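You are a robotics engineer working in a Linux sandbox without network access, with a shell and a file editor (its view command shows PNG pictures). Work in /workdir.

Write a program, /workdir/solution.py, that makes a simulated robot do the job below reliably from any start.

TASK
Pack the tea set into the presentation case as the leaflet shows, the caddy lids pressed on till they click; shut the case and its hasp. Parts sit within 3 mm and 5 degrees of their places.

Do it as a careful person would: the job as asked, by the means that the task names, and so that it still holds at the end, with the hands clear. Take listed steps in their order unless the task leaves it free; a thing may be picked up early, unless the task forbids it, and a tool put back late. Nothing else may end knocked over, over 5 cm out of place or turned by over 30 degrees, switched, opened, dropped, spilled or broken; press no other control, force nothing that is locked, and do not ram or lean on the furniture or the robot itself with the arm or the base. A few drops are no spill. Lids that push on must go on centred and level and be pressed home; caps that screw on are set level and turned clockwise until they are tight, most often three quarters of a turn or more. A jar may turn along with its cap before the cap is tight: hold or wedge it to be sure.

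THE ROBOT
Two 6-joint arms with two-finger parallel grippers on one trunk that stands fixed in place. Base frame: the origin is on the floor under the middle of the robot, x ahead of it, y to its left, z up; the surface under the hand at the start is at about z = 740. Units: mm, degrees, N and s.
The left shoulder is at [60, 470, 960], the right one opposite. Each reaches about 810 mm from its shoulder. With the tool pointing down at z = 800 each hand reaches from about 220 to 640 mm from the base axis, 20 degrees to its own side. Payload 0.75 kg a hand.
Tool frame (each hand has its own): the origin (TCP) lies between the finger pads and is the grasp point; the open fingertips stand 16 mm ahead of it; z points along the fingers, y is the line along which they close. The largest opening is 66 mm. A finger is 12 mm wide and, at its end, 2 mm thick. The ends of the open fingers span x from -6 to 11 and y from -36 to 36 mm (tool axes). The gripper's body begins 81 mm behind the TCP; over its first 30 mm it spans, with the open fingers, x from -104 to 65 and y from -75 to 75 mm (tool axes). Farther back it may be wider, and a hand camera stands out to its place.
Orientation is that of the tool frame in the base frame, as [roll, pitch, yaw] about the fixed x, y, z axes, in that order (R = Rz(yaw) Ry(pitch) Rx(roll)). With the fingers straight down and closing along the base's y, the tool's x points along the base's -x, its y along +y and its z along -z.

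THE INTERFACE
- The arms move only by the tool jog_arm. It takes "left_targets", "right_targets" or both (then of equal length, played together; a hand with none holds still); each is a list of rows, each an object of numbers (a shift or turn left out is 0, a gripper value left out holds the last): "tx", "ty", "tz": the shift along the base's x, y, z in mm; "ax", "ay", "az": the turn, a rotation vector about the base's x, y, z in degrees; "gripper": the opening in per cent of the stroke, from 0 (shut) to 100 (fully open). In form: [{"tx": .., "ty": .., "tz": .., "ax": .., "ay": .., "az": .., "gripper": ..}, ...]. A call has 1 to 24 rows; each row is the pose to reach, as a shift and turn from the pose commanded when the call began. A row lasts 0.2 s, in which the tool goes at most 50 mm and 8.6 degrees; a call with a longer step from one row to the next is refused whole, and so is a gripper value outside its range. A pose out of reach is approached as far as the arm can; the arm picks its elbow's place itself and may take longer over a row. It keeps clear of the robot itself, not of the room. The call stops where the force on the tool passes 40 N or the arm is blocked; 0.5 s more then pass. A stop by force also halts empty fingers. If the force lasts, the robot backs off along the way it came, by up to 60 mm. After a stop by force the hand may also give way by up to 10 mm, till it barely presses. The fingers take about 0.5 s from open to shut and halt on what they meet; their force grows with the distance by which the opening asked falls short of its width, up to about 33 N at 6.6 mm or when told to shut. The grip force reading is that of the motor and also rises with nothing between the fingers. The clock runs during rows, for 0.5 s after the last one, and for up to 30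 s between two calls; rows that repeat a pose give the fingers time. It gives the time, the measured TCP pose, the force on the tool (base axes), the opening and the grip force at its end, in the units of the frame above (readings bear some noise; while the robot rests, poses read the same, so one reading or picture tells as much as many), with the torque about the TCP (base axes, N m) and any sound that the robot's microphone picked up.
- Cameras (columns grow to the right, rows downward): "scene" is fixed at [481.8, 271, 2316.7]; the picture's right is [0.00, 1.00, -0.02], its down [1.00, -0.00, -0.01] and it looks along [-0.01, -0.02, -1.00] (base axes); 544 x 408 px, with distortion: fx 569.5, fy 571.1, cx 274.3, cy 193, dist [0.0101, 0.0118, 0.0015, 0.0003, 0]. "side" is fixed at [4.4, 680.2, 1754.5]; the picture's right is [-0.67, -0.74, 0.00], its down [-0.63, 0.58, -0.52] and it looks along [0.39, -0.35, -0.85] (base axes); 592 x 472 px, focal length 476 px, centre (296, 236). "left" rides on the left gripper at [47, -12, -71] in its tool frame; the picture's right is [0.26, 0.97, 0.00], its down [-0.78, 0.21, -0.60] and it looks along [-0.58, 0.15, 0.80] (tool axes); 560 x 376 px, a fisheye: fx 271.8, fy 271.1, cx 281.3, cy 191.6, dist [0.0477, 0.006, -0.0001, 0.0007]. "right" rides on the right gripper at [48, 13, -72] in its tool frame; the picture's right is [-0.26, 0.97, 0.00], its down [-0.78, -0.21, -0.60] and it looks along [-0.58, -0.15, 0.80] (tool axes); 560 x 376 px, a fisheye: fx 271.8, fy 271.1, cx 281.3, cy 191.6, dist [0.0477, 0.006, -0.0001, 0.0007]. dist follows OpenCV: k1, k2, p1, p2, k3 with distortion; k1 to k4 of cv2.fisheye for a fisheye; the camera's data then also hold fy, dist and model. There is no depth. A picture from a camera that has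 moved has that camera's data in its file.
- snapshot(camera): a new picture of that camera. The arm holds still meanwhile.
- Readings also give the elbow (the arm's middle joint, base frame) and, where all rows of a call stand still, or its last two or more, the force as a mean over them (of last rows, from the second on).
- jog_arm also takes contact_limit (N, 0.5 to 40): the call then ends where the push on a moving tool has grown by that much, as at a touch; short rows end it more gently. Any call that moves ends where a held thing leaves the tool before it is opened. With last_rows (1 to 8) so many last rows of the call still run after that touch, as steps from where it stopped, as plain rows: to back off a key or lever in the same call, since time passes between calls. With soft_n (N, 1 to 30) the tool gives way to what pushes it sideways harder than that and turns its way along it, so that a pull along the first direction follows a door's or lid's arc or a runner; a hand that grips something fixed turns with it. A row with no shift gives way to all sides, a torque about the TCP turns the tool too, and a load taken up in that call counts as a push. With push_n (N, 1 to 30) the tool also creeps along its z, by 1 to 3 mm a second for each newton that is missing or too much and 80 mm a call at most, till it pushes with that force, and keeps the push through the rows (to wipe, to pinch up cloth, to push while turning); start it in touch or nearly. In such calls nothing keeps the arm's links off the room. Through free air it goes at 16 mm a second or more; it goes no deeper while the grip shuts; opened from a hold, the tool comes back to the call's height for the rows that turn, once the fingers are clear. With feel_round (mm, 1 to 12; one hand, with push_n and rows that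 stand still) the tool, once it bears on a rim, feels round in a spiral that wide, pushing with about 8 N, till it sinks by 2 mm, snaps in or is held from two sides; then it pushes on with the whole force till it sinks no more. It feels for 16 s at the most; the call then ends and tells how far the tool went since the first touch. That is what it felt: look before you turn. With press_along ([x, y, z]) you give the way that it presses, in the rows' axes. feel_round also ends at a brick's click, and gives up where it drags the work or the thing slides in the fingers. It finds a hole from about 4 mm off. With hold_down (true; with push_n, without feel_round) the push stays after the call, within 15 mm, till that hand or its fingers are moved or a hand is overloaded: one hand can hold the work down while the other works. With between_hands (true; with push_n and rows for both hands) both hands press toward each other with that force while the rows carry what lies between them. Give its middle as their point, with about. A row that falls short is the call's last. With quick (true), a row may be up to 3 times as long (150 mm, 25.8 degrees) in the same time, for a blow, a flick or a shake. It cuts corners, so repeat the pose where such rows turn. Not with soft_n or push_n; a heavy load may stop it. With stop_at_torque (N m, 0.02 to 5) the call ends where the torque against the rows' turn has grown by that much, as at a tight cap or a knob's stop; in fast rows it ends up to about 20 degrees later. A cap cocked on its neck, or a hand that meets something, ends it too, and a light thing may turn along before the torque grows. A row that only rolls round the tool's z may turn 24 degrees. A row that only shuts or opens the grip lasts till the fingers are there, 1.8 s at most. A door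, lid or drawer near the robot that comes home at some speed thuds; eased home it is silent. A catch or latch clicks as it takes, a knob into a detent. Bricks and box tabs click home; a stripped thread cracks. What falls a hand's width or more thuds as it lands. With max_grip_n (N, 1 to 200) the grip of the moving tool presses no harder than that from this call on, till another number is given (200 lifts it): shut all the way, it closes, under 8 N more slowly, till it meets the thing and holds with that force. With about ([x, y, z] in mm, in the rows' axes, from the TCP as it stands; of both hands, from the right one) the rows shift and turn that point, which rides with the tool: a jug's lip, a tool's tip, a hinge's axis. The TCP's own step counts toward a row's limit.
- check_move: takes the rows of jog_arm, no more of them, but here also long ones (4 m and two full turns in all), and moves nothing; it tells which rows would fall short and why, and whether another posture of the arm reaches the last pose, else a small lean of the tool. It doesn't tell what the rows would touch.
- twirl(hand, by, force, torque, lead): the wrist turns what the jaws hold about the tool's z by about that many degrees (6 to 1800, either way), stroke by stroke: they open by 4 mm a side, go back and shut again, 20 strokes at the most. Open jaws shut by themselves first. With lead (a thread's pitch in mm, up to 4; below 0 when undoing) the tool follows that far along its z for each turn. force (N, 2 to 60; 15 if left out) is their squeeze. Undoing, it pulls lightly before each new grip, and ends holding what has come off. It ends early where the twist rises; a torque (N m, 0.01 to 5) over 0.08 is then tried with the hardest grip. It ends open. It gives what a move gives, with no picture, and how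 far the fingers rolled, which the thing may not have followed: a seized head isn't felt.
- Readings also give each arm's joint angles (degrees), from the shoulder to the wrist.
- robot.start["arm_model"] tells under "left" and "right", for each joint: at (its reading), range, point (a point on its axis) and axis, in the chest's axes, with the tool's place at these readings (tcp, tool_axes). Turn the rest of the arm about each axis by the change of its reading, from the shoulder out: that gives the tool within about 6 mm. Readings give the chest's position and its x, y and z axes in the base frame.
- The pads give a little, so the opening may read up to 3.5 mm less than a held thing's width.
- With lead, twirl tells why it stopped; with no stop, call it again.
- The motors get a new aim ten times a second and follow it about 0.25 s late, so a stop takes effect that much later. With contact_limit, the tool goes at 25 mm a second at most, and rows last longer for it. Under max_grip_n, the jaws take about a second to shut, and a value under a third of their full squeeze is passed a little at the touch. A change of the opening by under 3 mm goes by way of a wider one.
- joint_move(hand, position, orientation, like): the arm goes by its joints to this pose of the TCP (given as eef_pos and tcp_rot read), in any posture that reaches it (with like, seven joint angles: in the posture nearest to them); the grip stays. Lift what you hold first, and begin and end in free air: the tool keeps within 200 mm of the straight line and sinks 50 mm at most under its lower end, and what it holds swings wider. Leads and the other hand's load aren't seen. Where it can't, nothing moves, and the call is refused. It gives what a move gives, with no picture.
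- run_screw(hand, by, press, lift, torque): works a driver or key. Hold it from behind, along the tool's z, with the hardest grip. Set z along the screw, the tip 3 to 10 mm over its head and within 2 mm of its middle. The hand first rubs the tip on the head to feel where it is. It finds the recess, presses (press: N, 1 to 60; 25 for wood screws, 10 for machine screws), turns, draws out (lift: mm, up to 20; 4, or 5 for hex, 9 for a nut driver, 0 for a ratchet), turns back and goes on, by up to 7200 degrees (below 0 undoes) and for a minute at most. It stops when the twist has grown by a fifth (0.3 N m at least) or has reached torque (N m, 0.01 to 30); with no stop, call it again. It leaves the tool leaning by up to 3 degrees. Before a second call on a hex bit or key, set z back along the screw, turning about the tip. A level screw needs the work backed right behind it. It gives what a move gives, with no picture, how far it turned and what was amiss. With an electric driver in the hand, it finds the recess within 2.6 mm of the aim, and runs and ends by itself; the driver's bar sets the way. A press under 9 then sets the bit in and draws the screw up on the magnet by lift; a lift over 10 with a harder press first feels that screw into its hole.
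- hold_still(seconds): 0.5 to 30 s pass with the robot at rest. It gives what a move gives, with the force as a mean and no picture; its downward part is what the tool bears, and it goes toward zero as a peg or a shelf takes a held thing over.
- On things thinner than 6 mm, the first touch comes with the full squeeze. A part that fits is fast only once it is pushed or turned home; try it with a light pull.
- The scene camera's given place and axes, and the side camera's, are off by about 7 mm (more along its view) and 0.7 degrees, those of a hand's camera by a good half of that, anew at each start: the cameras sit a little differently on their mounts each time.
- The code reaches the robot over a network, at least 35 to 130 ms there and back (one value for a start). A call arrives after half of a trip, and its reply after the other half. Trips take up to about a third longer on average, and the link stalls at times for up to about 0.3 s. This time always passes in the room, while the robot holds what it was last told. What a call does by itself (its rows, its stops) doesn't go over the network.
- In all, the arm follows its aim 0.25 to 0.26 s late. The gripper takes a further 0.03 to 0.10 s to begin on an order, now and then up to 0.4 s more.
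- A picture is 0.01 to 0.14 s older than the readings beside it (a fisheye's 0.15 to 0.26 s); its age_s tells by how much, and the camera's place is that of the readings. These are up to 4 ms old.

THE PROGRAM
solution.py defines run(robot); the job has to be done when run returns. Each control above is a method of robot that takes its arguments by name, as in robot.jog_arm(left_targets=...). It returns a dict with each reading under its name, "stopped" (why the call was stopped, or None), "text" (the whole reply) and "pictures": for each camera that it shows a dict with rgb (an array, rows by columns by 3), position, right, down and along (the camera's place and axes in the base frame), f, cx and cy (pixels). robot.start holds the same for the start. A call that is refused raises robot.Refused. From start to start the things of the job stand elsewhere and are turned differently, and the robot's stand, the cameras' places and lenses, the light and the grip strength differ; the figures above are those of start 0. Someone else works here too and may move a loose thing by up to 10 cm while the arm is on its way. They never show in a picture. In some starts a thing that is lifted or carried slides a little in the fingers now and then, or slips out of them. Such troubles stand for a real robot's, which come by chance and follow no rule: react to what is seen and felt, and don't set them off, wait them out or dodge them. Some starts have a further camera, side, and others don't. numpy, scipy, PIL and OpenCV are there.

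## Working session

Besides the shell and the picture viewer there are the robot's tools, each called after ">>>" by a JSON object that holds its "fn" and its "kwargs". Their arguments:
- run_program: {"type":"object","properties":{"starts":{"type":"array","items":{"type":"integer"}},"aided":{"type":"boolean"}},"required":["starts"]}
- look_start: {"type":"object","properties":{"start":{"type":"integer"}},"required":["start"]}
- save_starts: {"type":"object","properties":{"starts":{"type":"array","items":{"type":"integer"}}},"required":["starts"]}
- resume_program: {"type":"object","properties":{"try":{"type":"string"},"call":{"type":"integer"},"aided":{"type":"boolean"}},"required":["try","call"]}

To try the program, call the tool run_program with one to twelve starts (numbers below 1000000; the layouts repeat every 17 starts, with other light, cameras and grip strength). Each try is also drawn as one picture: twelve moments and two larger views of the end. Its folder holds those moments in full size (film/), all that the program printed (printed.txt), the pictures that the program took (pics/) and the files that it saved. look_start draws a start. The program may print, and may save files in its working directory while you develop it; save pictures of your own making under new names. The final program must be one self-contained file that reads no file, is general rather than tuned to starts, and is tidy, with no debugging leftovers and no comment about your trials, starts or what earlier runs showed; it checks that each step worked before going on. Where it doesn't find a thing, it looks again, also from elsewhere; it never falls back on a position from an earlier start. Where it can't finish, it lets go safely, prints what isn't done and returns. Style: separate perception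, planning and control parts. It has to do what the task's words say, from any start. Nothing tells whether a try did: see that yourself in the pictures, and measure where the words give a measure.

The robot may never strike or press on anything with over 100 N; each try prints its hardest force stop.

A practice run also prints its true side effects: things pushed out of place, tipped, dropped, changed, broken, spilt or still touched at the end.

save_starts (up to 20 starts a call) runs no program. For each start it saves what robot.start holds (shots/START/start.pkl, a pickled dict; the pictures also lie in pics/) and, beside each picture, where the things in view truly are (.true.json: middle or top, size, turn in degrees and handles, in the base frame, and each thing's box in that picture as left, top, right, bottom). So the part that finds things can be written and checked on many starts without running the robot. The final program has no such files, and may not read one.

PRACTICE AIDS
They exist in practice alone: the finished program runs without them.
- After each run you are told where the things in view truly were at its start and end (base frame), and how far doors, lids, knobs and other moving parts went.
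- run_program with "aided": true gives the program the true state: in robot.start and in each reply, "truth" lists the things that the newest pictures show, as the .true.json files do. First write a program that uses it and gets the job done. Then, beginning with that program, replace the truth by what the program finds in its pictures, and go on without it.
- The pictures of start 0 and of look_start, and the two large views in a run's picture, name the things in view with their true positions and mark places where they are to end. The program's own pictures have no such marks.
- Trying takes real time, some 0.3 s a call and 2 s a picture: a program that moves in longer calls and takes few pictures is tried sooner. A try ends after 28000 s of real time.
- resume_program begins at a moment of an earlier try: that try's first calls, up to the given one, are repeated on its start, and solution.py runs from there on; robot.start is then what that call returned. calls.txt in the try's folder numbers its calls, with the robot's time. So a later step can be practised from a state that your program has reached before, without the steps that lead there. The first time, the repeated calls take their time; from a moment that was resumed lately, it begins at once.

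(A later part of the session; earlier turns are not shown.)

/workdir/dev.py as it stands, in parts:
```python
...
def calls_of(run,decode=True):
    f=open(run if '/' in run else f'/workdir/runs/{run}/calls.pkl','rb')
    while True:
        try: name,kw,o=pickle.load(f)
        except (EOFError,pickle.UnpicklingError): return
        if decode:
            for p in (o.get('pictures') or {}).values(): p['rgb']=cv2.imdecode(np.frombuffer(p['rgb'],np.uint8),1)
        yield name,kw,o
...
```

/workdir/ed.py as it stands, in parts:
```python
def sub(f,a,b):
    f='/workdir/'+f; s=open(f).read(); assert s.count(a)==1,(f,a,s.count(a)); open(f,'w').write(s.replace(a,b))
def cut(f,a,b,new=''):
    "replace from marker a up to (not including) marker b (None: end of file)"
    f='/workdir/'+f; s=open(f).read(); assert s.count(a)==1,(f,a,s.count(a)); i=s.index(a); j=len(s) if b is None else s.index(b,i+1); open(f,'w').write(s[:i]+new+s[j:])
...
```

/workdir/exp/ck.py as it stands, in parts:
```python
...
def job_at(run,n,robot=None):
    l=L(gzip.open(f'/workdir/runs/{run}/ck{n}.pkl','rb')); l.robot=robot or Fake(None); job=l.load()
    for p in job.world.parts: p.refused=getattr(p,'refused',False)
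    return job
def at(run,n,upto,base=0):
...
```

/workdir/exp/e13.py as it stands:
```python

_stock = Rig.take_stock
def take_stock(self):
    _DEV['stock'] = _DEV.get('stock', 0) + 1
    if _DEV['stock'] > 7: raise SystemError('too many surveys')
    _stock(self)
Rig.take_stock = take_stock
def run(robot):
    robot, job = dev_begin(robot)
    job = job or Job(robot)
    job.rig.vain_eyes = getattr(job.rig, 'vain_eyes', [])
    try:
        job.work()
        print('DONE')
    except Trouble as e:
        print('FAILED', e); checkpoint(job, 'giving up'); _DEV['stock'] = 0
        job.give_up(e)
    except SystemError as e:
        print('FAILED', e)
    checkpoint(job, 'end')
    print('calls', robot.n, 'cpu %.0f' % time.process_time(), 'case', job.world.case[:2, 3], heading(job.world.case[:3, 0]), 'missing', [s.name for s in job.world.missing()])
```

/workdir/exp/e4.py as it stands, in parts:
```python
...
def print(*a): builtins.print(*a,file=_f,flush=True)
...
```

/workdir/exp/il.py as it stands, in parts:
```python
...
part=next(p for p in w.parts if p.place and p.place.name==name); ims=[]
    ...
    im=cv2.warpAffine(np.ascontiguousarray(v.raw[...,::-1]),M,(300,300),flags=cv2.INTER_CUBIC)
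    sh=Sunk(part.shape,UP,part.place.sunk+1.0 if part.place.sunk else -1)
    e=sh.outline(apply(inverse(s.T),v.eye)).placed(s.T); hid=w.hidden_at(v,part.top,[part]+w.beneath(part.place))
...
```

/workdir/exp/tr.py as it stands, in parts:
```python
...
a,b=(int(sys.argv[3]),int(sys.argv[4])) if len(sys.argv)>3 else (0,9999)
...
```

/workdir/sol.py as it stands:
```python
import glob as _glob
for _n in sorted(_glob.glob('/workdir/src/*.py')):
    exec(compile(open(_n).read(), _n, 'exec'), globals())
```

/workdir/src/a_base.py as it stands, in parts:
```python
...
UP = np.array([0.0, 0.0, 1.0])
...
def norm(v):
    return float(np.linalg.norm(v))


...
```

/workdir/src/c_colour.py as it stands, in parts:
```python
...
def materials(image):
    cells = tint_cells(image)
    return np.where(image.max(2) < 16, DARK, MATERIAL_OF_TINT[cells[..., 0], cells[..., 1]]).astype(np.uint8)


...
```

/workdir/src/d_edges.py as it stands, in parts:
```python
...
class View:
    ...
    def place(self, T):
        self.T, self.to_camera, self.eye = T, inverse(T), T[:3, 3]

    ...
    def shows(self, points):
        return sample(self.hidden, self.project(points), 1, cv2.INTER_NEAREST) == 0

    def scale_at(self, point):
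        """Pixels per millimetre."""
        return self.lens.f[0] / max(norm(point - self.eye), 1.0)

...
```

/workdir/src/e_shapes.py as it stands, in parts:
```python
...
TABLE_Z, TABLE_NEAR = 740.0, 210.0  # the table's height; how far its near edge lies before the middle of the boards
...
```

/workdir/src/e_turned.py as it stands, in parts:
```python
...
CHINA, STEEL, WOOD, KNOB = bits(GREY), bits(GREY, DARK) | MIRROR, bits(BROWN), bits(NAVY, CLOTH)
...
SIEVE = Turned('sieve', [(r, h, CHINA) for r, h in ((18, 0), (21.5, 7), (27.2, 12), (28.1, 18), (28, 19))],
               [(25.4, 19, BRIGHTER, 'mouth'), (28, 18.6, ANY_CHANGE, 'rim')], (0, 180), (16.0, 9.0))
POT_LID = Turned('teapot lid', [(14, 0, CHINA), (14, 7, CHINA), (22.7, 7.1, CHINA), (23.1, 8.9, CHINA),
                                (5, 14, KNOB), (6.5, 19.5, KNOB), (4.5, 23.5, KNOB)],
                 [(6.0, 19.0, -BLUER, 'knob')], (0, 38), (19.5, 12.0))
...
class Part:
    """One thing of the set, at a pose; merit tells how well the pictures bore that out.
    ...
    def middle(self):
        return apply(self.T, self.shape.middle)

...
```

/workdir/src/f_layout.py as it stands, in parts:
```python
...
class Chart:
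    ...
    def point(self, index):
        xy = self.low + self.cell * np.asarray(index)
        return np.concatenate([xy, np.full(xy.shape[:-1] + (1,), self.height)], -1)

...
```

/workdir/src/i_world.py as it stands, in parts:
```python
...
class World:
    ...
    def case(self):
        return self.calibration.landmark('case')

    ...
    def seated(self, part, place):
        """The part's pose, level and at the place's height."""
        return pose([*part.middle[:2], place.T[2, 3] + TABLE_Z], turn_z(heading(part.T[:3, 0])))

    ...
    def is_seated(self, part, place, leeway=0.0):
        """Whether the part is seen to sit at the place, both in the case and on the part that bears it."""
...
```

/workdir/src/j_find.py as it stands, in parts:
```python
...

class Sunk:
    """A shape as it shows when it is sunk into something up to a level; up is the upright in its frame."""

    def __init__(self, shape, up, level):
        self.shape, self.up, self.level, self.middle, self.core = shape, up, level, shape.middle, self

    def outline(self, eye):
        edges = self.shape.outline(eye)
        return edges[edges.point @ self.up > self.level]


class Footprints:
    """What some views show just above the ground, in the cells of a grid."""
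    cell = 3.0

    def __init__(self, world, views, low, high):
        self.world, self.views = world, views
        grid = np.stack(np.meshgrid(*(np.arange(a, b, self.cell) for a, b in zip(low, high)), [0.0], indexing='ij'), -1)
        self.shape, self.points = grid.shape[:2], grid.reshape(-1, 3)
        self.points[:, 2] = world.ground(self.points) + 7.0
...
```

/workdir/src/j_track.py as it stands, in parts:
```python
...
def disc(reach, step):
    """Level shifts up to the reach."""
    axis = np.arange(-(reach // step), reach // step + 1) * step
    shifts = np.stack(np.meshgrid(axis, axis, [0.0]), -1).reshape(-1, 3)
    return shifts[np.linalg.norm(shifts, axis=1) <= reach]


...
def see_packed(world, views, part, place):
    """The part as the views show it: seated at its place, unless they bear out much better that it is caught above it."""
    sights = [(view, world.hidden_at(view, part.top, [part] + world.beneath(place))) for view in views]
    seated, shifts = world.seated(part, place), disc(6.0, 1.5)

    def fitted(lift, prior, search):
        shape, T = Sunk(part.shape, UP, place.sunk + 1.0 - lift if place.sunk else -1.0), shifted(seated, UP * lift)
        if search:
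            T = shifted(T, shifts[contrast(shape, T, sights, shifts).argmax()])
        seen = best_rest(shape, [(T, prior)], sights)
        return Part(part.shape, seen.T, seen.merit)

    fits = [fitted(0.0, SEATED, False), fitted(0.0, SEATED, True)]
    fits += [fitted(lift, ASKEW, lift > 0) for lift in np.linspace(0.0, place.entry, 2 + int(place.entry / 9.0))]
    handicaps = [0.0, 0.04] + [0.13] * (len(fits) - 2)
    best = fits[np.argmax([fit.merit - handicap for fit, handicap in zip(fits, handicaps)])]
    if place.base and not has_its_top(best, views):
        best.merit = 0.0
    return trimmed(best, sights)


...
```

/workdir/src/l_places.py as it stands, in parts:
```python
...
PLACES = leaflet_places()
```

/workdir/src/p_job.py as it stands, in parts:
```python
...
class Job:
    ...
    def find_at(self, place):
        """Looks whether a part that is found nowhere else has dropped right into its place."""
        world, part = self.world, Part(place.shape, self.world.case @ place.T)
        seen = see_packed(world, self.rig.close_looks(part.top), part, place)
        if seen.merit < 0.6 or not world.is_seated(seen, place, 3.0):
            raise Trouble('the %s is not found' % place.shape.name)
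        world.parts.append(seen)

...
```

View /workdir/v/a.png

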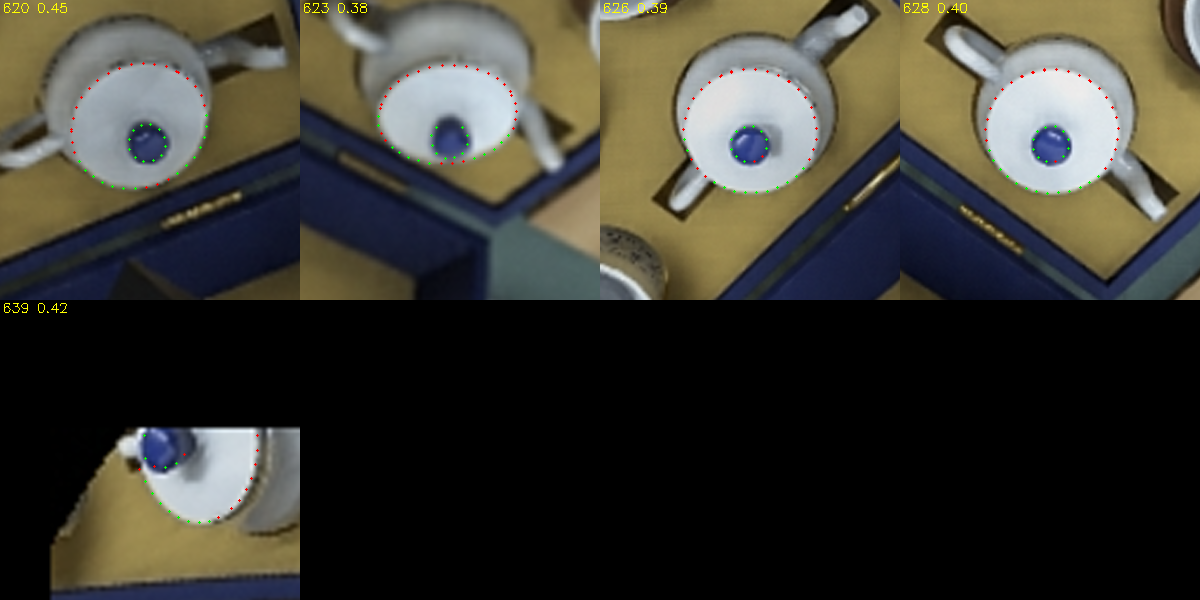

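```bash
cd /workdir; grep -n "Sunk(" src/*.py; cat > /tmp/e.py <<'E'
from ed import *
cut('src/j_find.py','class Sunk:','class Footprints:','''class Sunk:
    """A shape as it shows in the case: sunk up to a level, and before a backdrop of certain materials."""

    def __init__(self, shape, level, backdrop):
        self.shape, self.level, self.backdrop, self.middle, self.core = shape, level, backdrop, shape.middle, self

    def outline(self, eye):
        edges = self.shape.outline(eye)
        edges.inside = edges.inside & ~self.backdrop
        return edges[edges.point[:, 2] > self.level]


''')
sub('src/j_track.py','''    seated, shifts = world.seated(part, place), disc(6.0, 1.5)
''','''    seated, shifts = world.seated(part, place), disc(6.0, 1.5)
    backdrop = CHINA if part.shape in (POT_LID, SIEVE) else 0
''')
sub('src/j_track.py','''Sunk(part.shape, UP, place.sunk + 1.0 - lift if place.sunk else -1.0)''','''Sunk(part.shape, place.sunk + 1.0 - lift if place.sunk else -1.0, backdrop)''')
sub('exp/il.py','Sunk(part.shape,UP,part.place.sunk+1.0 if part.place.sunk else -1)','Sunk(part.shape,part.place.sunk+1.0 if part.place.sunk else -1,CHINA if part.shape in (POT_LID,SIEVE) else 0)')
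E
./py /tmp/e.py; ./build exp/rec.py exp/wrap.py exp/e13.py; cat src/l_places.py; ./py exp/il.py 039_start52 618 630 "teapot lid";  ./py exp/il.py 039_start53 858 872 "sieve"; ./py exp/il.py 039_start53 858 872 "teapot lid"; grep -h inspected runs/039_start66/log.txt
```

```text
src/j_track.py:53:        shape, T = Sunk(part.shape, UP, place.sunk + 1.0 - lift if place.sunk else -1.0), shifted(seated, UP * lift)
3633 solution.py

# ======================================================================
# Planning: the places of the parts, in the leaflet's order
# ======================================================================

class Place:
    """Where a part belongs: over a well, its foot at a height, having passed a rim at another (case's frame).

    It is sunk so deep into what bears it, unless it goes over that, as a caddy's lid does.
    """

    def __init__(self, name, shape, well, foot, rim, base=None):
        self.name, self.shape, self.base = name, shape, base
        self.T = pose([*WELLS[well][:2], foot] if well else [0.0, np.mean(SCOOP_SLOT), foot])
        self.entry = rim - foot
        self.sunk = 0.0 if shape in CADDY_LIDS else self.entry


def in_well(name, shape):
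    return Place(name, shape, name, INSERT_TOP - WELLS[name][3], INSERT_TOP)


def on_top(name, shape, base, entry):
    rim = base.T[2, 3] + base.shape.height
    return Place(name, shape, base.name, rim - entry, rim, base)


def leaflet_places():
    teapot, pitcher = in_well('teapot', TEAPOT), in_well('pitcher', PITCHER)
    infuser = on_top('infuser', INFUSER, teapot, 30.3)
    pot_lid = Place('teapot lid', POT_LID, 'teapot', infuser.T[2, 3] + INFUSER.height - 5.3,
                    infuser.T[2, 3] + INFUSER.height, infuser)
    caddies = [in_well('red caddy', RED_CADDY), in_well('green caddy', GREEN_CADDY)]
    saucers = [in_well('saucer %d' % number, SAUCER) for number in (1, 2, 3, 4)]
    return ([teapot, pitcher, infuser, on_top('sieve', SIEVE, pitcher, 9.6), pot_lid] + caddies
            + [on_top(shape.name, shape, caddy, 12.5) for shape, caddy in zip(CADDY_LIDS, caddies)] + saucers
            + [on_top('cup' + saucer.name[-2:], CUP, saucer, 9.0) for saucer in saucers]
            + [Place('scoop', SCOOP, None, INSERT_TOP - SCOOP_SLOT_DEPTH, INSERT_TOP)])


PLACES = leaflet_places()
620 scale 0.92 merit 0.80 [-0.5  0.2 -0. ] elev 59
623 scale 0.78 merit 0.79 [-0.5 -0.6 -0.1] elev 42
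626 scale 1.28 merit 0.79 [-0.4  0.4  0. ] elev 69
628 scale 1.28 merit 0.83 [-0.5 -0.2 -0. ] elev 69
860 scale 0.87 merit 0.62 [ 0.6 -0.1  0.1] elev 53
863 scale 0.83 merit 0.65 [1.  0.3 0.1] elev 51
866 scale 1.00 merit 0.62 [0.7 0.3 0. ] elev 50
868 scale 1.18 merit 0.65 [0.3 0.1 0. ] elev 57
860 scale 0.94 merit 0.81 [-0.8  0.2 -0. ] elev 57
863 scale 0.77 merit 0.82 [-0.2 -0.3 -0. ] elev 43
866 scale 1.27 merit 0.75 [0.2 1.  0.2] elev 69
868 scale 1.36 merit 0.78 [-0.6  0.  -0. ] elev 67
   inspected sieve merit 0.73 2
   inspected teapot lid merit 0.46 2
   inspected red lid merit 0.65 2
   inspected green lid merit 0.71 2
   inspected cup 1 merit 0.78 2
   inspected cup 2 merit 0.72 2
   inspected cup 3 merit 0.79 2
   inspected cup 4 merit 0.67 2
   inspected scoop merit 0.91 2
```

```bash
cd /workdir; grep -n "checkpoint\|trouble" runs/039_start57/log.txt | tail -12 | cut -c1-150; grep -n "checkpoint\|trouble" runs/039_start55/log.txt | tail -9 | cut -c1-150; cat > exp/ab.py <<'E'
"ab.py RUN ck upto place : merit of a part that is absent from its place"
from ck import *
run,n,upto,name=sys.argv[1],int(sys.argv[2]),int(sys.argv[3]),sys.argv[4]
job,views,top=at(run,n,upto); w=job.world
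place=next(p for p in PLACES if p.name==name); part=Part(place.shape,w.case@place.T)
for v in views:
    if not v.shows(part.top[None])[0] or v.scale_at(part.top)<0.7: continue
    s=see_packed(w,[v],part,place)
    print(v.n,'scale %.2f merit %.2f'%(v.scale_at(part.top),s.merit),s.T[:3,3]-part.T[:3,3],'tilt %.0f'%s.tilt, w.is_seated(s,place,2.0))
E
```

```text
60:== checkpoint 123 packing the sieve t 225.1 cpu 33
68:!! trouble: the sieve has slipped out of the fingers 
72:== checkpoint 170 packing the sieve t 300.8 cpu 40
76:!! trouble: the sieve is not found 
78:== checkpoint 218 packing the sieve t 394.7 cpu 48
82:!! trouble: the sieve is not found 
84:== checkpoint 259 packing the sieve t 475.2 cpu 55
87:!! trouble: the sieve is not found 
89:== checkpoint 298 packing the sieve t 543.4 cpu 62
93:!! trouble: the sieve is not found 
94:== checkpoint 338 giving up t 622.8 cpu 69
96:== checkpoint 341 end t 628.4 cpu 70
82:!! trouble: the infuser is not found 
84:== checkpoint 260 packing the infuser t 458.5 cpu 69
87:!! trouble: the infuser is not found 
89:== checkpoint 296 packing the infuser t 519.7 cpu 74
92:!! trouble: the infuser is not found 
94:== checkpoint 336 packing the infuser t 590.0 cpu 82
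97:!! trouble: the infuser is not found 
98:== checkpoint 371 giving up t 649.8 cpu 88
100:== checkpoint 374 end t 654.6 cpu 89
```

```bash
cd /workdir; ./py exp/ab.py 039_start57 170 218 sieve; sed -n 55,70p runs/039_start57/log.txt | cut -c1-200; cat exp/sl.py; ./py exp/sl.py 2>&1 | tail -40
```

```text
184 scale 1.22 merit 0.44 [-1.9  2.7 -0. ] tilt 0 True
186 scale 0.72 merit 0.39 [-1.1  0.8 -0.1] tilt 0 True
199 scale 0.74 merit 0.37 [-1.4 -1.3 -0.1] tilt 0 True
212 scale 1.28 merit 0.38 [-0.7  0.2  0.1] tilt 0 True
215 scale 1.41 merit 0.38 [-0.6  0.4 -0.1] tilt 0 True
   centred [-0.4  0.9  8.3]
   lowered [-0.4  0.4  6.7] aim 6.5
   left #123 infuser merit 0.76 d [ 0.1  0.1  0.2 -0.1  0.2 -0. ] tilt 0.2 {'c': '145/155', 'l': '20/22'} 
   judged [-0.6  0.5  0.2] tilt 0.2 turned 0.0 aside 0.8 raised 0.2 astride 0.9
   judged [-0.6  0.5  0.2] tilt 0.2 turned 0.0 aside 0.8 raised 0.2 astride 0.9
== checkpoint 123 packing the sieve t 225.1 cpu 33
 leg sieve left risk 0.20 lean 0 tilt 0 final
   hover #126 sieve merit 0.86 d [-0.6 -0.3  0.3 -0.   0.  -6.8] tilt 0.0 {'c': '5/6', 'l': '50/52'} 
   hover #128 sieve merit 0.84 d [ 0.1 -0.   0.5 -0.  -0.  -2.7] tilt 0.0 {'l': '47/49'} 
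   reached [-0.4 -0.6 -0.8]
   grip [-0.1 -1.3 -0.4] gap 55.4 width 55.6
   put risk 0.08
   call 136 jog_arm {'stopped': 'stopped in row 9 (left hand): the held thing left the tool; the commanded pose is now the measured one', 'heard': 'crash'}
!! trouble: the sieve has slipped out of the fingers 
   case seen [(89496, 100.0)]
  stock [] unsure 0 spots 2 missing ['sieve']
"all slips: where the hand was"
from mk import *
np.set_printoptions(precision=0,suppress=True,linewidth=200)
for f in sorted(glob.glob('runs/*/log.txt')):
    txt=open(f).read()
    if 'held thing left' not in txt: continue
    run=f.split('/')[1]; C=[c for c in calls_of(run,False) if c[0]!='note']
    import re
    for m in re.finditer(r"call (\d+) jog_arm (.*held thing left.*)\n(.*)",txt):
        i=int(m[1]); name,k,o=C[i]; side='left' if 'left_targets' in k else 'right'; rows=k[side+'_targets']
        j=i-1
        while not (C[j][0]=='jog_arm' and 'max_grip_n' in C[j][1]) and j>0: j-=1
        g=np.array(C[j][2][side+'_eef_pos']); p=np.array(o[side+'_eef_pos']); row=int(re.search(r'row (\d+)',m[2])[1])
        v=np.diff([[0,0,0]]+[[r['tx'],r['ty'],r['tz']] for r in rows],axis=0)
        print(run,i,m[3][16:32],'calls since grip',i-j,'row %d/%d'%(row,len(rows)),'grip at',g,'moved',p-g,'step',v[max(row-2,0)],'t %.1f'%(o['time_s']-C[j][2]['time_s']),'force',C[j][1].get('max_grip_n'),o.get('heard'))
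016_start9 99 user merit 0.34  calls since grip 11 row 3/6 grip at [441. 195. 794.] moved [  80. -119.   34.] step [-3.  7. 12.] t 14.7 force 20.0 None
021_start6 52 teapot has slipp calls since grip 3 row 11/24 grip at [440. 592. 791.] moved [  30. -126.   93.] step [ 0. -4.  0.] t 9.8 force 20.0 thud
023_start4 153 saucer has slipp calls since grip 2 row 7/12 grip at [333.   3. 762.] moved [55. 12. 56.] step [28. 10.  0.] t 3.4 force 20.0 None
025_start0 693   2.1 69.8  1.   calls since grip 1 row 24/24 grip at [ 636.  196. 1018.] moved [-267.  -17. -138.] step [ -6.  -1. -13.] t 5.6 force 20.0 thud
025_start1 488  -0.5 65.4 -0.3  calls since grip 1 row 24/24 grip at [ 616.    4. 1032.] moved [-266.    8. -151.] step [ -6.   0. -14.] t 5.8 force 20.0 thud
025_start2 557 scoop has slippe calls since grip 2 row 8/23 grip at [ 411. -167.  774.] moved [-13.  29.  77.] step [-6. 13.  0.] t 3.5 force 20.0 None
025_start2 595 scoop has slippe calls since grip 2 row 3/23 grip at [ 426. -172.  774.] moved [ 2.  0. 44.] step [-0. -1. 29.] t 2.5 force 20.0 None
025_start2 673  -3.  65.5  0.3  calls since grip 1 row 24/24 grip at [ 636.   57. 1024.] moved [-271.    1. -146.] step [ -6.  -0. -13.] t 5.8 force 20.0 thud
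025_start3 578 6   2.8 121.     calls since grip 1 row 21/24 grip at [ 622.    4. 1024.] moved [-238.    4.  -95.] step [ -8.  -0. -12.] t 4.7 force 20.0 thud
025_start7 523   0.6 65.4  0.2  calls since grip 1 row 24/24 grip at [ 626.    8. 1018.] moved [-275.    2. -149.] step [ -6.  -0. -13.] t 5.8 force 20.0 thud
026_start1 22 .2 [ 1.   0.4  0 calls since grip 16 row 4/4 grip at [ 616.    3. 1032.] moved [-266.   10. -151.] step [ -5.   0. -14.] t 13.1 force 20.0 thud
027_start1 16 2.4 -1.9  0.  -0 calls since grip 11 row 5/5 grip at [ 620.    4. 1030.] moved [-258.    6. -157.] step [ -5.   0. -13.] t 10.6 force 32.0 thud
031_start13 530 1.2  2.4 -0.3  0 calls since grip 11 row 5/5 grip at [ 611.   73. 1025.] moved [-268.    6. -154.] step [ -5.   0. -13.] t 10.0 force 32.0 thud
031_start4 109 infuser has slip calls since grip 1 row 4/4 grip at [332. 172. 782.] moved [ 2. -1. 26.] step [-0.  0.  8.] t 2.3 force 20.0 None
038_start4 187 red caddy has sl calls since grip 2 row 9/19 grip at [452. 218. 793.] moved [-77.  17.  56.] step [  3. -32.   2.] t 3.8 force 32.0 None
038_start4 493 saucer has slipp calls since grip 2 row 8/21 grip at [ 547. -475.  763.] moved [-20.  99.  97.] step [-10.  31.  -0.] t 3.7 force 12.0 None
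038_start41 95 teapot has slipp calls since grip 2 row 8/21 grip at [316. 350. 792.] moved [ 58. -39.  73.] step [ 20. -16.   2.] t 4.6 force 20.0 None
038_start47 357 saucer has slipp calls since grip 2 row 8/19 grip at [274.  47. 762.] moved [37. -7. 62.] step [13. -2.  0.] t 4.6 force 12.0 None
038_start49 668 cup has slipped  calls since grip 2 row 8/21 grip at [455. 212. 812.] moved [ 34. -22.  50.] step [14. -7. -2.] t 3.5 force 12.0 None
038_start6 363 saucer has slipp calls since grip 1 row 5/5 grip at [460. 230. 798.] moved [-0.  0. 30.] step [-0.  0.  8.] t 2.4 force 12.0 None
039_start55 53 sieve has slippe calls since grip 1 row 4/4 grip at [360.  92. 767.] moved [ 1. -0. 26.] step [-0.  0.  8.] t 2.2 force 12.0 None
039_start55 188 infuser has slip calls since grip 2 row 8/24 grip at [332. 172. 784.] moved [ 29. -12.  87.] step [10. -5.  0.] t 3.6 force 12.0 thud, thud
039_start57 136 sieve has slippe calls since grip 2 row 9/24 grip at [355. 481. 773.] moved [-25. -29.  75.] step [ 14. -10.   3.] t 3.9 force 12.0 crash
```

```bash
cd /workdir; cat src/m_control.py; cat src/l_grasp.py
```

```text
# ======================================================================
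# Control: moving a soft arm accurately
# ======================================================================

ROW_KEYS = ('tx', 'ty', 'tz', 'ax', 'ay', 'az')
CREEP = (10.0, 4.0)


class Drive:
    """A Kalman filter on how an arm trails its command: by gravity, by a dead band against its motion, and by a drift.

    The commanded pose itself is never read, so a shift of it and a turn about its own axes are estimated too.
    """
    OFFSET, SAG, BAND, DRIFT = (slice(i, i + 6) for i in range(0, 24, 6))
    NOISE, WANDER = vec(0.12, 0.1, 0.12, 0.14, 0.15, 0.2), vec(0.05, 0.14, 0.12, 0.1, 0.1, 0.08)

    def __init__(self, linkage, angles):
        self.linkage = linkage
        self.x = np.r_[np.zeros(6), 0, -0.8, -0.55, -0.4, -0.2, 0, 0.11, 0.68, 0.43, 0.09, 0.12, 0.18, np.zeros(6)]
        self.P = np.diag(np.r_[np.zeros(6), 0, 0.12, 0.15, 0.6, 0.5, 0, 0.03, 0.08, 0.06, 0.04, 0.04, 0.05, self.WANDER] ** 2)
        self.command = None
        self.restart(angles)

    def restart(self, angles):
        """Guesses the command afresh from where the arm rests."""
        self.command = self.linkage.tool(angles + self.lag(angles, 0.0))
        self.P[self.OFFSET], self.P[:, self.OFFSET] = 0.0, 0.0
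        self.P[self.OFFSET, self.OFFSET] = np.diag(vec(3.0, 3.0, 4.0, 0.8, 0.8, 0.4) ** 2)

    def terms(self, angles, lead):
        """The factors of the sags, the dead bands and the drifts in the joints' lags; lead is from -1 to 1."""
        loads = self.linkage.loads(angles)
        return loads, lead * (1 + vec(0, 0.8, 0.3, 0, 0, 0) * (np.abs(loads) - 1)), np.ones_like(loads)

    def lag(self, angles, lead):
        return sum(term * self.x[block] for term, block in zip(self.terms(angles, lead), (self.SAG, self.BAND, self.DRIFT)))

    def wander(self, travel):
        keep = 0.97 * math.exp(-travel / 40.0)
        self.x[self.DRIFT] *= keep
        self.P[self.DRIFT] *= keep
        self.P[:, self.DRIFT] *= keep
        self.P[self.DRIFT, self.DRIFT] += np.diag(self.WANDER ** 2 * (1 - keep ** 2))

    def _offset(self, step):
        return pose(self.command[:3, 3] + step[:3], self.command[:3, :3] @ turn(step[3:]))

    def learn(self, angles, lead, slid):
        """Takes in where the joints that slid came to rest."""
        aims = self.linkage.solve(np.array([self._offset(step) for step in np.vstack([np.zeros(6), 0.01 * np.eye(6)])]))[0]
        H = np.hstack([(aims[0] - aims[1:]).T / 0.01] + [np.diag(term) for term in self.terms(angles, lead)])[slid]
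        surprise = (aims[0] - angles - self.lag(angles, lead))[slid]
        S = H @ self.P @ H.T + np.diag(self.NOISE[slid] ** 2)
        S *= max(1.0, surprise @ np.linalg.solve(S, surprise) / 20.0)
        gain = self.P @ H.T @ np.linalg.inv(S)
        self.x += gain @ surprise
        self.P -= gain @ H @ self.P
        self.command = self._offset(self.x[self.OFFSET])
        self.x[self.OFFSET] = 0.0


class Arm:
    """Takes a tool to true poses."""

    def __init__(self, robot, side, calibration):
        self.robot, self.side, self.calibration = robot, side, calibration
        self.linkage = calibration.linkages[side]
        self.load, self.hold, self.clicked = None, None, False
        self.shunned = []  # poses to which it has failed to get
        self.take(robot.start)
        self.drive = Drive(self.linkage, self.angles)

    def take(self, reading):
        self.angles = self.linkage.solve(read_pose(reading, self.side))[0]
        self.gap = reading[self.side + '_finger_gap']
        self.force = np.array(reading[self.side + '_force'], float)  #DEV
        self.calibration.travel(self.side, self.angles)
        self.carry(self.load, self.hold)

    def carry(self, part, hold):
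        """From now on the part, if any, rides with the tool, at the pose hold in its frame."""
        self.load, self.hold = part, hold
        if part:
            part.T = self.pose @ hold

    def balls(self, gap=0.0):
        """The hand, with the fingers at least so wide, and its load, as balls in the tool's frame."""
        balls = hand_balls(max(self.gap, gap))
        if self.load:
            points = apply(self.hold, np.vstack(self.load.shape.hulls))
            balls = np.vstack([balls, np.c_[points, np.zeros(len(points))]])
        return balls

    @property
    def pose(self):
        return self.calibration.tool(self.side, self.angles)

    def send(self, commands, **options):
        """Plays commanded poses; gap sets the fingers' opening (mm) from the first row on."""
        gap = options.pop('gap', None)
        extra = {} if gap is None else {'gripper': float(np.clip(100.0 * gap / FULL_GAP, 0.0, 100.0))}
        commands = [T for a, b in zip([self.drive.command] + commands, commands) for T in between(a, b, 48.0, 8.3)]
        for first in range(0, len(commands), 24):
            chunk, begin = commands[first:first + 24], self.angles
            rows = [dict(zip(ROW_KEYS, difference(T, self.drive.command).tolist()), **extra) for T in chunk]
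            try:
                reply = self.robot.jog_arm(**{self.side + '_targets': rows}, **options)
            except self.robot.Refused as refusal:
                raise Trouble('a move was refused: %s' % refusal)
            self.take(reply)
            self.clicked |= any(sound in (reply.get('heard') or '') for sound in ('snap', 'click'))
            self.drive.command = chunk[-1]
            self.drive.wander(norm(self.angles - begin))
            if reply['stopped']:
                self.drive.restart(self.angles)
                break
        if self.load and gap is None and self.gap < self.load.shape.width - 7.0:
            raise Lost(self.load, 'has slipped out of the fingers')
        return reply

    def follow(self, path, pace=(36.0, 7.0), free=True, rest=1, **options):
        """Moves through true poses. Only a free move, which touches nothing, tells how the joints trail."""
        path = [T for a, b in zip([self.pose] + list(path), path) for T in between(a, b, *pace)]
        goals = self.calibration.angles_for(self.side, np.array(path))[0]
        begin, leads = self.angles, [np.zeros(6)]
        for step in np.diff(np.vstack([begin, goals]), axis=0):
            leads.append(np.clip(leads[-1] + 14.0 * step, -1.0, 1.0))
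        aims = np.clip(goals + self.drive.lag(goals, np.array(leads[1:])), *(self.linkage.limits + [0.2, -0.2]).T)
        commands = list(self.linkage.tool(aims))
        reply = self.send(commands + commands[-1:] * rest, **options)
        slid = (np.abs(leads[-1]) > 0.95) & (np.abs(self.angles - begin) > 0.06)
        if free and not reply['stopped'] and slid.any():
            self.drive.learn(self.angles, leads[-1], slid)
        return reply

    def miss(self, T, point=(0.0, 0.0, 0.0)):
        """How far a point of the tool is from where it is with the tool at T."""
        return apply(self.pose, point) - apply(T, point)

    def height_over(self, seat):
        """How far the load's foot is above where it is with the tool at the seat."""
        return self.miss(seat, self.hold[:3, 3])[2]

    def settle(self, T, tolerance, point=(0.0, 0.0, 0.0), tries=4):
        """Corrects the pose till the point is within the tolerance, or twice that in height."""
        for _ in range(tries):
            if norm(self.miss(T, point) * vec(1, 1, 0.5)) < tolerance:
                break
            self.follow([T], rest=2)
        return norm(self.miss(T, point) * vec(1, 1, 0.5))

    def reach_in(self, goal, clear):
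        """Lines up so far clear of a pose and creeps to it along the tool's axis; tells whether it got there."""
        self.settle(backed_off(goal, clear), 1.5)
        self.follow([goal], CREEP, rest=2)
        say('   reached', self.miss(goal))  #DEV
        arrived = norm(self.miss(goal)) < 7.0 and self.settle(goal, 1.6, tries=2) < 3.5
        self.relax()
        return arrived

    def relax(self):
        """Takes the strain off the joints, so that the tool neither presses nor creeps on."""
        self.follow([self.pose], free=False)

    def descend(self, seat, height):
        """Lowers the load toward a height over its seat; gives the height to which it has got."""
        self.follow([shifted(seat, UP * height)], (4.0, 4.0) if self.height_over(seat) < height + 14.0 else CREEP,
                    free=False, rest=2)
        say('   lowered', self.miss(seat, self.hold[:3, 3]), 'aim %.1f' % height)  #DEV
        return self.height_over(seat)

    def back_off(self, distance=HOVER):
        self.follow([backed_off(self.pose, min(20.0, distance)), backed_off(self.pose, distance)], (20.0, 6.0), rest=2)

    def set_gap(self, gap, **options):
        return self.send([self.drive.command], gap=gap, **options)

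# ======================================================================
# Planning: grasps, and the legs by which a part gets to its place
# ======================================================================

HOVER, OPEN_PLAY, RELEASE_PLAY = 62.0, 14.0, 7.0
RISKY = 4.0
SHARP_FEET = {RED_CADDY: 8.0, GREEN_CADDY: 8.0, RED_LID: 8.0, GREEN_LID: 8.0, POT_LID: 8.0, SAUCER: 6.0, SCOOP: 3.0}


def opening(shape, play):
    return min(shape.width + play, FULL_GAP)


def ring_grasps(shape, leans):
    """The tool's poses in the part's frame, by lean and by azimuth; the fingers close across the part's axis."""
    height, depth = shape.grip
    pad = pose(-vec(PAD_X, 0.0, depth))
    return np.array([[pose([x, 0.0, height], tool_axes(azimuth, lean)) @ pad for x, azimuth in shape.holds] for lean in leans])


def lean_of(poses):
    return np.degrees(np.arccos(np.clip(-poses[..., 2, 2], -1, 1)))


def backed_off(poses, distance):
    """The poses drawn back along their axes; those that lean much are righted on the way, to keep the wrist bent."""
    righting = np.maximum(lean_of(poses) - 42.0, 0.0)[..., None] * min(distance / HOVER, 1.0)
    turns = small_poses(np.concatenate([0 * poses[..., :3, 2], unit(np.cross(UP, poses[..., :3, 2])) * righting], -1))
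    righted = turns @ poses
    righted[..., :3, 3] = poses[..., :3, 3] - distance * righted[..., :3, 2]
    return righted


def facing(shape, T, linkage):
    """The same pose, but a round part is turned about its axis to face the way it leans, or away from the shoulder."""
    if not shape.round:
        return T
    way = -UP if 0.98 > abs(T[2, 2]) else bearing(linkage.azimuth(T[:3, 3]))
    return T @ pose(R=turn_z(heading(way @ T[:3, :3])))


def pose_risks(arm, poses, gap, ground, others, dip):
    """How risky each pose is for taking or leaving a part, coming along the tool's axis; inf where it will not do.

    The fingers may reach so far (dip) into the ground.
    """
    linkage, shape, poses = arm.linkage, poses.shape[:-2], poses.reshape(-1, 4, 4)
    angles, spare = linkage.solve(poses)
    lean = lean_of(poses)
    keep = np.flatnonzero((spare > 1.0) & (lean < 63.0))
    balls = hand_balls(gap)
    tips = balls[:, 2] > 10.0
    depth, room = np.zeros(len(poses)), np.full(len(poses), FAR)
    depth[keep] = np.minimum(arm_room(linkage, poses[keep], balls[tips], ground), 0.0)
    keep = keep[depth[keep] > -dip]
    for distance, solids, where in ((dip, ground, ~tips), (0.0, others, slice(None)), (18.0, others, slice(None)),
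                                    (40.0, others, slice(None)), (HOVER, ground + others, slice(None))):
        if len(keep):
            clear = arm_room(linkage, backed_off(poses[keep], distance), balls[where], solids)
            room[keep] = np.minimum(room[keep], clear + 8.0 * (solids is ground))
            keep = keep[clear > (0.0 if solids is ground else 1.5)]
    merits = (np.minimum(room, 12.0) + 1.5 * depth - 0.12 * lean - 0.002 * lean ** 2 + 0.25 * np.minimum(spare, 22.0)
              - 0.012 * np.abs(angles[:, 5]))
    for T in arm.shunned:
        merits -= 10.0 * are_alike(poses, T)
    risks = np.full(len(poses), np.inf)
    risks[keep] = np.exp(-merits[keep] / 6.0)
    return risks.reshape(shape)


class Target:
    """Where a part is to be set down: on the ground, or at its place in the case."""

    def __init__(self, T, place=None):
        self.T, self.place = T, place
        self.entry, self.sunk = (place.entry, place.sunk) if place else (0.0, 0.0)

    def poses(self, shape, linkage):
        """The target's pose, in each of the turns about the upright that will do."""
        turns = [0.0, 180.0] if shape is SCOOP else [0.0]
        if shape.round and self.T[2, 2] > 0.5:
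            turns = np.arange(0, 360, 15.0) + linkage.azimuth(self.T[:3, 3]) - heading(self.T[:3, 0])
        return np.array([turned_about(self.T, self.T[:3, 3], turn_z(angle)) for angle in turns])


class Leg:
    """One carry: the arm, its grasp, and where the part is set down."""

    def __init__(self, risk, arm, grasp, target):
        self.risk, self.arm, self.grasp, self.target = risk, arm, grasp, target


def safest(legs):
    return min((leg for leg in legs if leg), key=lambda leg: leg.risk, default=None)


class LegPlanner:
    """Finds carries for one part among the others."""

    def __init__(self, rig, part, but=(), case=None):
        """The parts in but are left out, and the case may be taken to stand at another pose."""
        world = rig.world
        self.rig, self.world, self.part, self.shape = rig, world, part, part.shape
        self.ground = world.grounds(case)
        self.obstacles = world.furniture() + world.case_solids(case)[1:] + world.part_solids([part, *but])
        self.others = {arm: self.obstacles + [rig.parked_hand(rig.other(arm))] for arm in rig.arms}
        self.leans = np.arange(-100, 101, 10) if part.tilt > 35 else np.r_[-55:-44:5, -40:41:10, 45:56:5]
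        self.grasps = ring_grasps(self.shape, self.leans)
        self.known = {}

    def can_take(self):
        return any(self.pick_risks(arm, self.part.T).min() < RISKY for arm in self.rig.arms)

    def pick_risks(self, arm, T):
        key = arm, T.tobytes()
            poses = facing(self.shape, T, arm.linkage) @ self.grasps
            self.known[key] = pose_risks(arm, poses, opening(self.shape, OPEN_PLAY), self.ground, self.others[arm], 1.0)

    def place_risks(self, arm, target, grasps):
        """Risks and poses of the tool, for each of the target's turns and each grasp."""
        poses = target.poses(self.shape, arm.linkage)[:, None] @ grasps
        others = [solid for solid in self.others[arm] if solid.distance(apply(solid.to_own, target.T[:3, 3])) > 1.0]
        return pose_risks(arm, poses, opening(self.shape, RELEASE_PLAY), self.ground, others, 5.0), poses

    def arrival_risks(self, arm, target):
        """For each grasp, the risk of the best way to set the part down."""
        key = arm, target
            alike = self.shape.round and target.T[2, 2] > 0.999
            grasps = self.grasps[:, :1] if alike else self.grasps
            risks = self.place_risks(arm, target, grasps.reshape(-1, 4, 4))[0].min(0).reshape(grasps.shape[:2])
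            self.known[key] = risks * (2.0 if target.place else 1.0)

    def leg(self, T, target):
        """The best single carry from the pose T to the target, or None."""
        legs = []
        for arm in self.rig.arms:
            if max(arm.linkage.distance(T[:3, 3]), arm.linkage.distance(target.T[:3, 3])) < 775.0:
                risks = self.pick_risks(arm, T)
                if np.isfinite(risks).any():
                    risks = risks + self.arrival_risks(arm, target) + 0.002 * np.abs(self.leans)[:, None] * (T[2, 2] > 0.8)
                if np.isfinite(risks).any():
                    grasp = facing(self.shape, T, arm.linkage) @ self.grasps[np.unravel_index(risks.argmin(), risks.shape)]
                    legs.append(Leg(risks.min() + 0.04 * self.rig.is_parked(arm), arm, inverse(T) @ grasp, target))
        return safest(legs)

    def free_spots(self, cost, count, keep_out=None):
        """Level spots with room around them, the cheapest first and some way apart."""
        world, radius = self.world, min(self.shape.span, 28.0)
        points = world.middle + np.stack(np.meshgrid(np.arange(-176, 260, 8.0), np.arange(-520, 520, 12.0), [0.0]), -1).reshape(-1, 3)
        points[:, 2] = world.ground(points)
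        ring = Edges.circle(np.zeros(3), radius + 4.0, ANY_CHANGE, 8).point
        around = points[:, None] + ring
        level = np.all(world.ground(around) == points[:, 2:], 1) & world.in_work_area(around).all(1)
        points = points[level & ~world.over_case(points)]
        column = points[:, None] + UP * vec(6, 20, 40, 70)[:, None]
        room = room_of(column, radius, self.obstacles + world.case_solids())
        costs = cost(points) - 2.0 * np.minimum(room, 30.0)
        costs[room < 8.0] = np.inf
        if keep_out is not None:
            costs[keep_out(points, self.shape.span)] = np.inf
        spots = []
        while len(spots) < count and np.isfinite(costs.min()):
            spots.append(points[costs.argmin()])
            costs[np.linalg.norm(points - spots[-1], axis=1) < 55.0] = np.inf
        return spots

    def rests(self, spot, tilt, azimuth):
        """Targets on the ground at the spot, with the part tilted by so much, in the turns that differ."""
        turns = [0.0] if self.shape.round and tilt < 45 else np.arange(0, 180 if self.shape is SCOOP else 360, 45.0)
        for yaw in turns:
            T = pose(spot, turn_z(azimuth + yaw) @ turn([0.0, tilt, 0.0]))
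            if tilt > 45:
                T = shifted(T, (spot - apply(T, self.shape.middle)) * vec(1, 1, 0))
            T = self.world.dropped(self.shape, T)
            points = apply(T, np.vstack(self.shape.hulls))
            low = points[points[:, 2] < spot[2] + 12.0]
            if (np.all(self.world.ground(low) == spot[2]) and self.world.in_work_area(low - vec(8, 0, 0)).all()
                    and room_of(points[None], 0.0, self.obstacles + self.world.case_solids())[0] > 5.0):
                yield Target(T)

    def by_way_of(self, relay, target):
        """The first of two legs, with the risk of both."""
        second = self.leg(relay.T, target)
        first = second and self.leg(self.part.T, relay)
        return first and Leg(first.risk + second.risk + 0.25, first.arm, first.grasp, relay)

    def nearest_linkage(self, T):
        return min((arm.linkage for arm in self.rig.arms), key=lambda linkage: linkage.distance(T[:3, 3]))

    def plan(self, target):
        """The first leg of the best way to the target, straight there or by way of a free spot; or None."""
        best = self.leg(self.part.T, target)
        ends = [self.nearest_linkage(T).shoulder for T in (self.part.T, target.T)]

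        def stretch(points):
            return np.max([np.abs(np.linalg.norm((points - end)[:, :2], axis=1) - 400.0) for end in ends], 0)

        if not best or best.risk > 0.9:
            for number, spot in enumerate(self.free_spots(stretch, 6)):
                best = safest([best] + [self.by_way_of(relay, target) for relay in self.rests(spot, 0.0, 0.0)])
                if best and best.risk < 1.0 + number:
                    break
        return best or self.fetch()

    def way_down(self, arm):
        """A free spot on which the arm can set down the part as it holds it."""
        here, grasp = self.part.T[:3, 3], inverse(arm.hold)[None]
        spots = self.free_spots(lambda points: np.linalg.norm(points - here, axis=1), 8)
        for tilt in (0.0, 18.0, 63.0, 90.0):
            for spot in spots:
                for rest in self.rests(spot, tilt, arm.linkage.azimuth(spot)):
                    if self.place_risks(arm, rest, grasp)[0].min() < 3.0:
                        return rest
        raise Trouble('no spot is found to set down the %s' % self.shape.name)

    def fetch(self, keep_out=None):
        """A leg that takes the part to where its arm works best, upright if that can be, else lying handily; or None."""
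        T, linkage = self.part.T, self.nearest_linkage(self.part.T)
        spots = self.free_spots(lambda points: np.abs(np.linalg.norm((points - linkage.shoulder)[:, :2], axis=1) - 420.0)
                                + 0.2 * np.linalg.norm(points - T[:3, 3], axis=1), 5, keep_out)
        tipped = [18.0] + [tilt for tilt in self.shape.tilts if tilt % 180] if self.part.tilt > 35 else []
        for tilt in [0.0] + tipped:
            best = None
            for spot in spots:
                righted = Target(self.world.dropped(self.shape, pose(spot, turn([0.0, 18.0, 0.0]))))
                best = safest([best] + [self.by_way_of(rest, righted) if tilt > 45 else self.leg(T, rest)
                                        for rest in self.rests(spot, tilt, linkage.azimuth(spot))])
                if best and best.risk < 0.5:
                    break
            if best:
                return best
        return None


def plan_leg(rig, parts, target):
    """One of the parts with its next leg toward the target; or a neighbour that hinders it, with a leg out of the way."""
    plans = []
    for part in sorted(parts, key=lambda part: norm(part.middle - target.T[:3, 3])):
        leg = LegPlanner(rig, part).plan(target)
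        if leg and leg.risk < RISKY:
            return part, leg
        plans += [(part, leg)] if leg else []
    for part in parts:
        if not LegPlanner(rig, part).can_take():
            near = [other for other in rig.world.parts if not other.place and 0.0 < norm(other.middle - part.middle) < 160.0]
            near.sort(key=lambda other: norm(other.middle - part.middle))
            for but in [[other] for other in near] + [near[:count] for count in range(2, len(near) + 1)]:
                leg = LegPlanner(rig, part, but).can_take() and LegPlanner(rig, but[0]).fetch(
                    lambda points, radius: np.linalg.norm(points - part.middle, axis=1) < 150.0)
                if leg:
                    return but[0], leg
    if not plans:
        raise Lost(parts[0], 'cannot be taken as it lies')
    return min(plans, key=lambda plan: plan[1].risk)


def plan_twist(rig, teapot):
    """The arm and its grasp, in the case's frame, that take the packed teapot by its neck."""
    stack = [part for part in rig.world.parts if norm((part.middle - teapot.middle)[:2]) < 15.0]
    neck = Part(TEAPOT_NECK, rig.world.case @ teapot.place.T @ pose(UP * TEAPOT.profile[-2, 1]))
    leg = LegPlanner(rig, neck, stack).leg(neck.T, Target(neck.T))
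    if not leg:
        raise Trouble('no way is found to turn the teapot')
    return leg.arm, inverse(rig.world.case) @ neck.T @ leg.grasp


def stop_height(arm, target):
    """How high over its seat the arm's load hangs when it is seated or the fingertips are about to meet the rim."""
    up = target.T[2, :3]
    tips = (apply(inverse(arm.hold), hand_balls(arm.gap)[:, :3]) @ up).min() - (arm.load.shape.body @ up).min()
    return max(target.sunk + 0.4 - tips, 0.0) if target.sunk or not target.place else 0.0


def way_in(rig, arm, seat, target):
    """The tool's poses that take its load from just over the rim to just under it.

    A part with a sharp foot goes in tipped: its low edge dips past the rim and slides to the wall; then it is righted.
    In a well the low edge leads; a lid that goes over a neck trails it.
    """
    shape, foot = arm.load.shape, apply(seat, arm.hold[:3, 3])
    lowest = stop_height(arm, target) - target.entry

    def posed(way, tilt, shift, height):
        tipped = turned_about(seat, foot, turn(np.cross(UP, way) * (tilt if target.sunk else -tilt)))
        return shifted(tipped, way * shift + UP * (target.entry + max(height, lowest)))

    way = unit(np.cross(seat[:3, 1], UP))
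    if target.place and shape in SHARP_FEET:
        tilt, ways = SHARP_FEET[shape], [way, -way]
        balls, solids = hand_balls(arm.gap), rig.world.obstacles([arm.load])
        rooms = [min(arm_room(arm.linkage, [posed(way, tilt, -2.0, 5.0), posed(way, tilt, 2.5, -1.0)],
                              balls[balls[:, 2] < 0.0], solids).min(), 8.0)
                 + way @ bearing(arm.linkage.azimuth(foot)) for way in ways]
        way = ways[np.argmax(rooms)]
        say('   way', way, np.round(rooms, 1))  #DEV
        if max(rooms) > -1.0:
            return [posed(way, *step) for step in ((tilt, -2.0, 5.5), (tilt, -2.0, -2.0), (tilt, 2.8, -4.0),
                                                   (0.0, 1.5, -5.5), (0.0, 0.0, -7.0))]
    return [posed(way, 0.0, 0.0, 3.0), posed(way, 0.0, 0.0, -7.0)]
```

```bash
cd /workdir; sed -i 's/if seen.merit < 0.6 or not world.is_seated(seen, place, 3.0)/if seen.merit < WELL_SEEN or not world.is_seated(seen, place, 3.0)/' src/p_job.py; cat exp/tr.py; cat > /tmp/a.py <<'E'
import sys; sys.path.insert(0,'/workdir/exp')
from ck import *
for run,n,i in (('039_start57',123,136),('039_start55',None,188)):
    cks=sorted(int(os.path.basename(f)[2:-4]) for f in glob.glob(f'/workdir/runs/{run}/ck*.pkl')); n=max(c for c in cks if c<i)
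    job=job_at(run,n); w=job.world
    print(run,'middle',w.middle,'edge',w.middle[0]-TABLE_NEAR,'boards',[b[:2,3] for b in w.boards],'case',w.case[:2,3])
    C=[c for c in calls_of(run,False) if c[0]!='note']; name,k,o=C[i]; side='left' if 'left_targets' in k else 'right'
    p0=np.array(C[i-1][2][side+'_eef_pos'])
    print(np.array([p0+[r['tx'],r['ty'],r['tz']] for r in k[side+'_targets']]).T.round())
    print([(p.shape.name,p.middle.round()[:2].tolist()) for p in w.parts if norm((p.middle-p0)[:2])<170])
E
./py /tmp/a.py; ./py exp/tr.py 039_start57 sieve 120 200 | cut -c1-150 | uniq -f1 | head; ./py exp/tr.py 039_start55 infuser 170 230 | cut -c1-150 | uniq -f1 | head; tail -5 runs/039_start57/printed.txt | cut -c1-400
```

```text
"tr.py run name [from to] -> the truth's history of a thing"
from dev import *
C=[c for c in calls_of(sys.argv[1],False) if c[0]!='note']
a,b=(int(sys.argv[3]),int(sys.argv[4])) if len(sys.argv)>3 else (0,9999)
last=None
for i,(name,kw,o) in enumerate(C):
    if not a<=i<=b: continue
    ts=[{k:v for k,v in t.items() if k in('centre','tilt','yaw','turn','turn_deg','yaw_deg')} for t in o.get('truth') or [] if t['name']==sys.argv[2]]
    if ts and ts!=last: print(i,ts); last=ts
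039_start57 middle [505.4 134.1 740. ] edge 295.3735759810107 boards [array([505.9, 468.2]), array([ 504.9, -200.1])] case [474.2 137.3]
[[327. 304. 280. 280. 300. 315. 329. 344. 357. 370. 383. 395. 406. 416. 425. 434. 441. 448. 454. 458. 462. 465. 466. 467.]
 [479. 478. 476. 476. 468. 460. 451. 442. 431. 419. 407. 394. 380. 366. 350. 335. 318. 301. 284. 267. 249. 230. 212. 193.]
 [808. 822. 836. 836. 839. 842. 845. 847. 849. 851. 853. 855. 856. 857. 857. 857. 857. 857. 857. 856. 855. 853. 852. 850.]]
[('sieve', [348.0, 485.0]), ('red caddy', [444.0, 391.0])]
039_start55 middle [505.5  15.8 740. ] edge 295.53687749586527 boards [array([511.1, 340.2]), array([ 499.9, -308.6])] case [496.6  21.8]
[[330. 329. 329. 338. 349. 359. 369. 379. 389. 400. 410. 420. 430. 439. 449. 459. 469. 478. 487. 497. 506. 515. 524. 532.]
 [174. 175. 175. 171. 166. 162. 157. 153. 149. 145. 141. 138. 135. 132. 130. 128. 126. 124. 123. 122. 121. 120. 120. 120.]
 [840. 875. 875. 865. 865. 866. 866. 866. 867. 867. 867. 868. 868. 868. 868. 868. 868. 868. 868. 869. 869. 869. 869. 868.]]
[('red caddy', [453.0, 217.0]), ('infuser', [331.0, 174.0]), ('sieve', [330.0, 99.0])]
170 [{'centre': [329.0, 175.0, 756.0], 'yaw': -148.0, 'tilt': 0}]
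187 [{'centre': [328.0, 175.0, 779.0], 'yaw': -148.0, 'tilt': 0}]
188 [{'centre': [346.0, 482.0, 64.0], 'yaw': -35.0, 'tilt': 91}]
189 [{'centre': [550.0, 868.0, 23.0], 'yaw': 126.0, 'tilt': 30}]
190 [{'centre': [455.0, 819.0, 20.0], 'yaw': 118.0, 'tilt': 79}]
191 [{'centre': [439.0, 832.0, 20.0], 'yaw': 132.0, 'tilt': 79}]
packing the sieve: the sieve is not found
packing the sieve: the sieve is not found
FAILED packing the sieve has failed
Not done: the sieve is not packed; the teapot lid is not packed; the red caddy is not packed; the green caddy is not packed; the red lid is not packed; the green lid is not packed; the saucer 1 is not packed; the saucer 2 is not packed; the saucer 3 is not packed; the saucer 4 is not packed; the cup 1 is not packed; the cup 2 is not packed; the cup 3 is not packed; the cup 4 is not packed; the sco
calls 341 cpu 70 case [475.1 137.5] -88.30459288755097 missing ['sieve']
```

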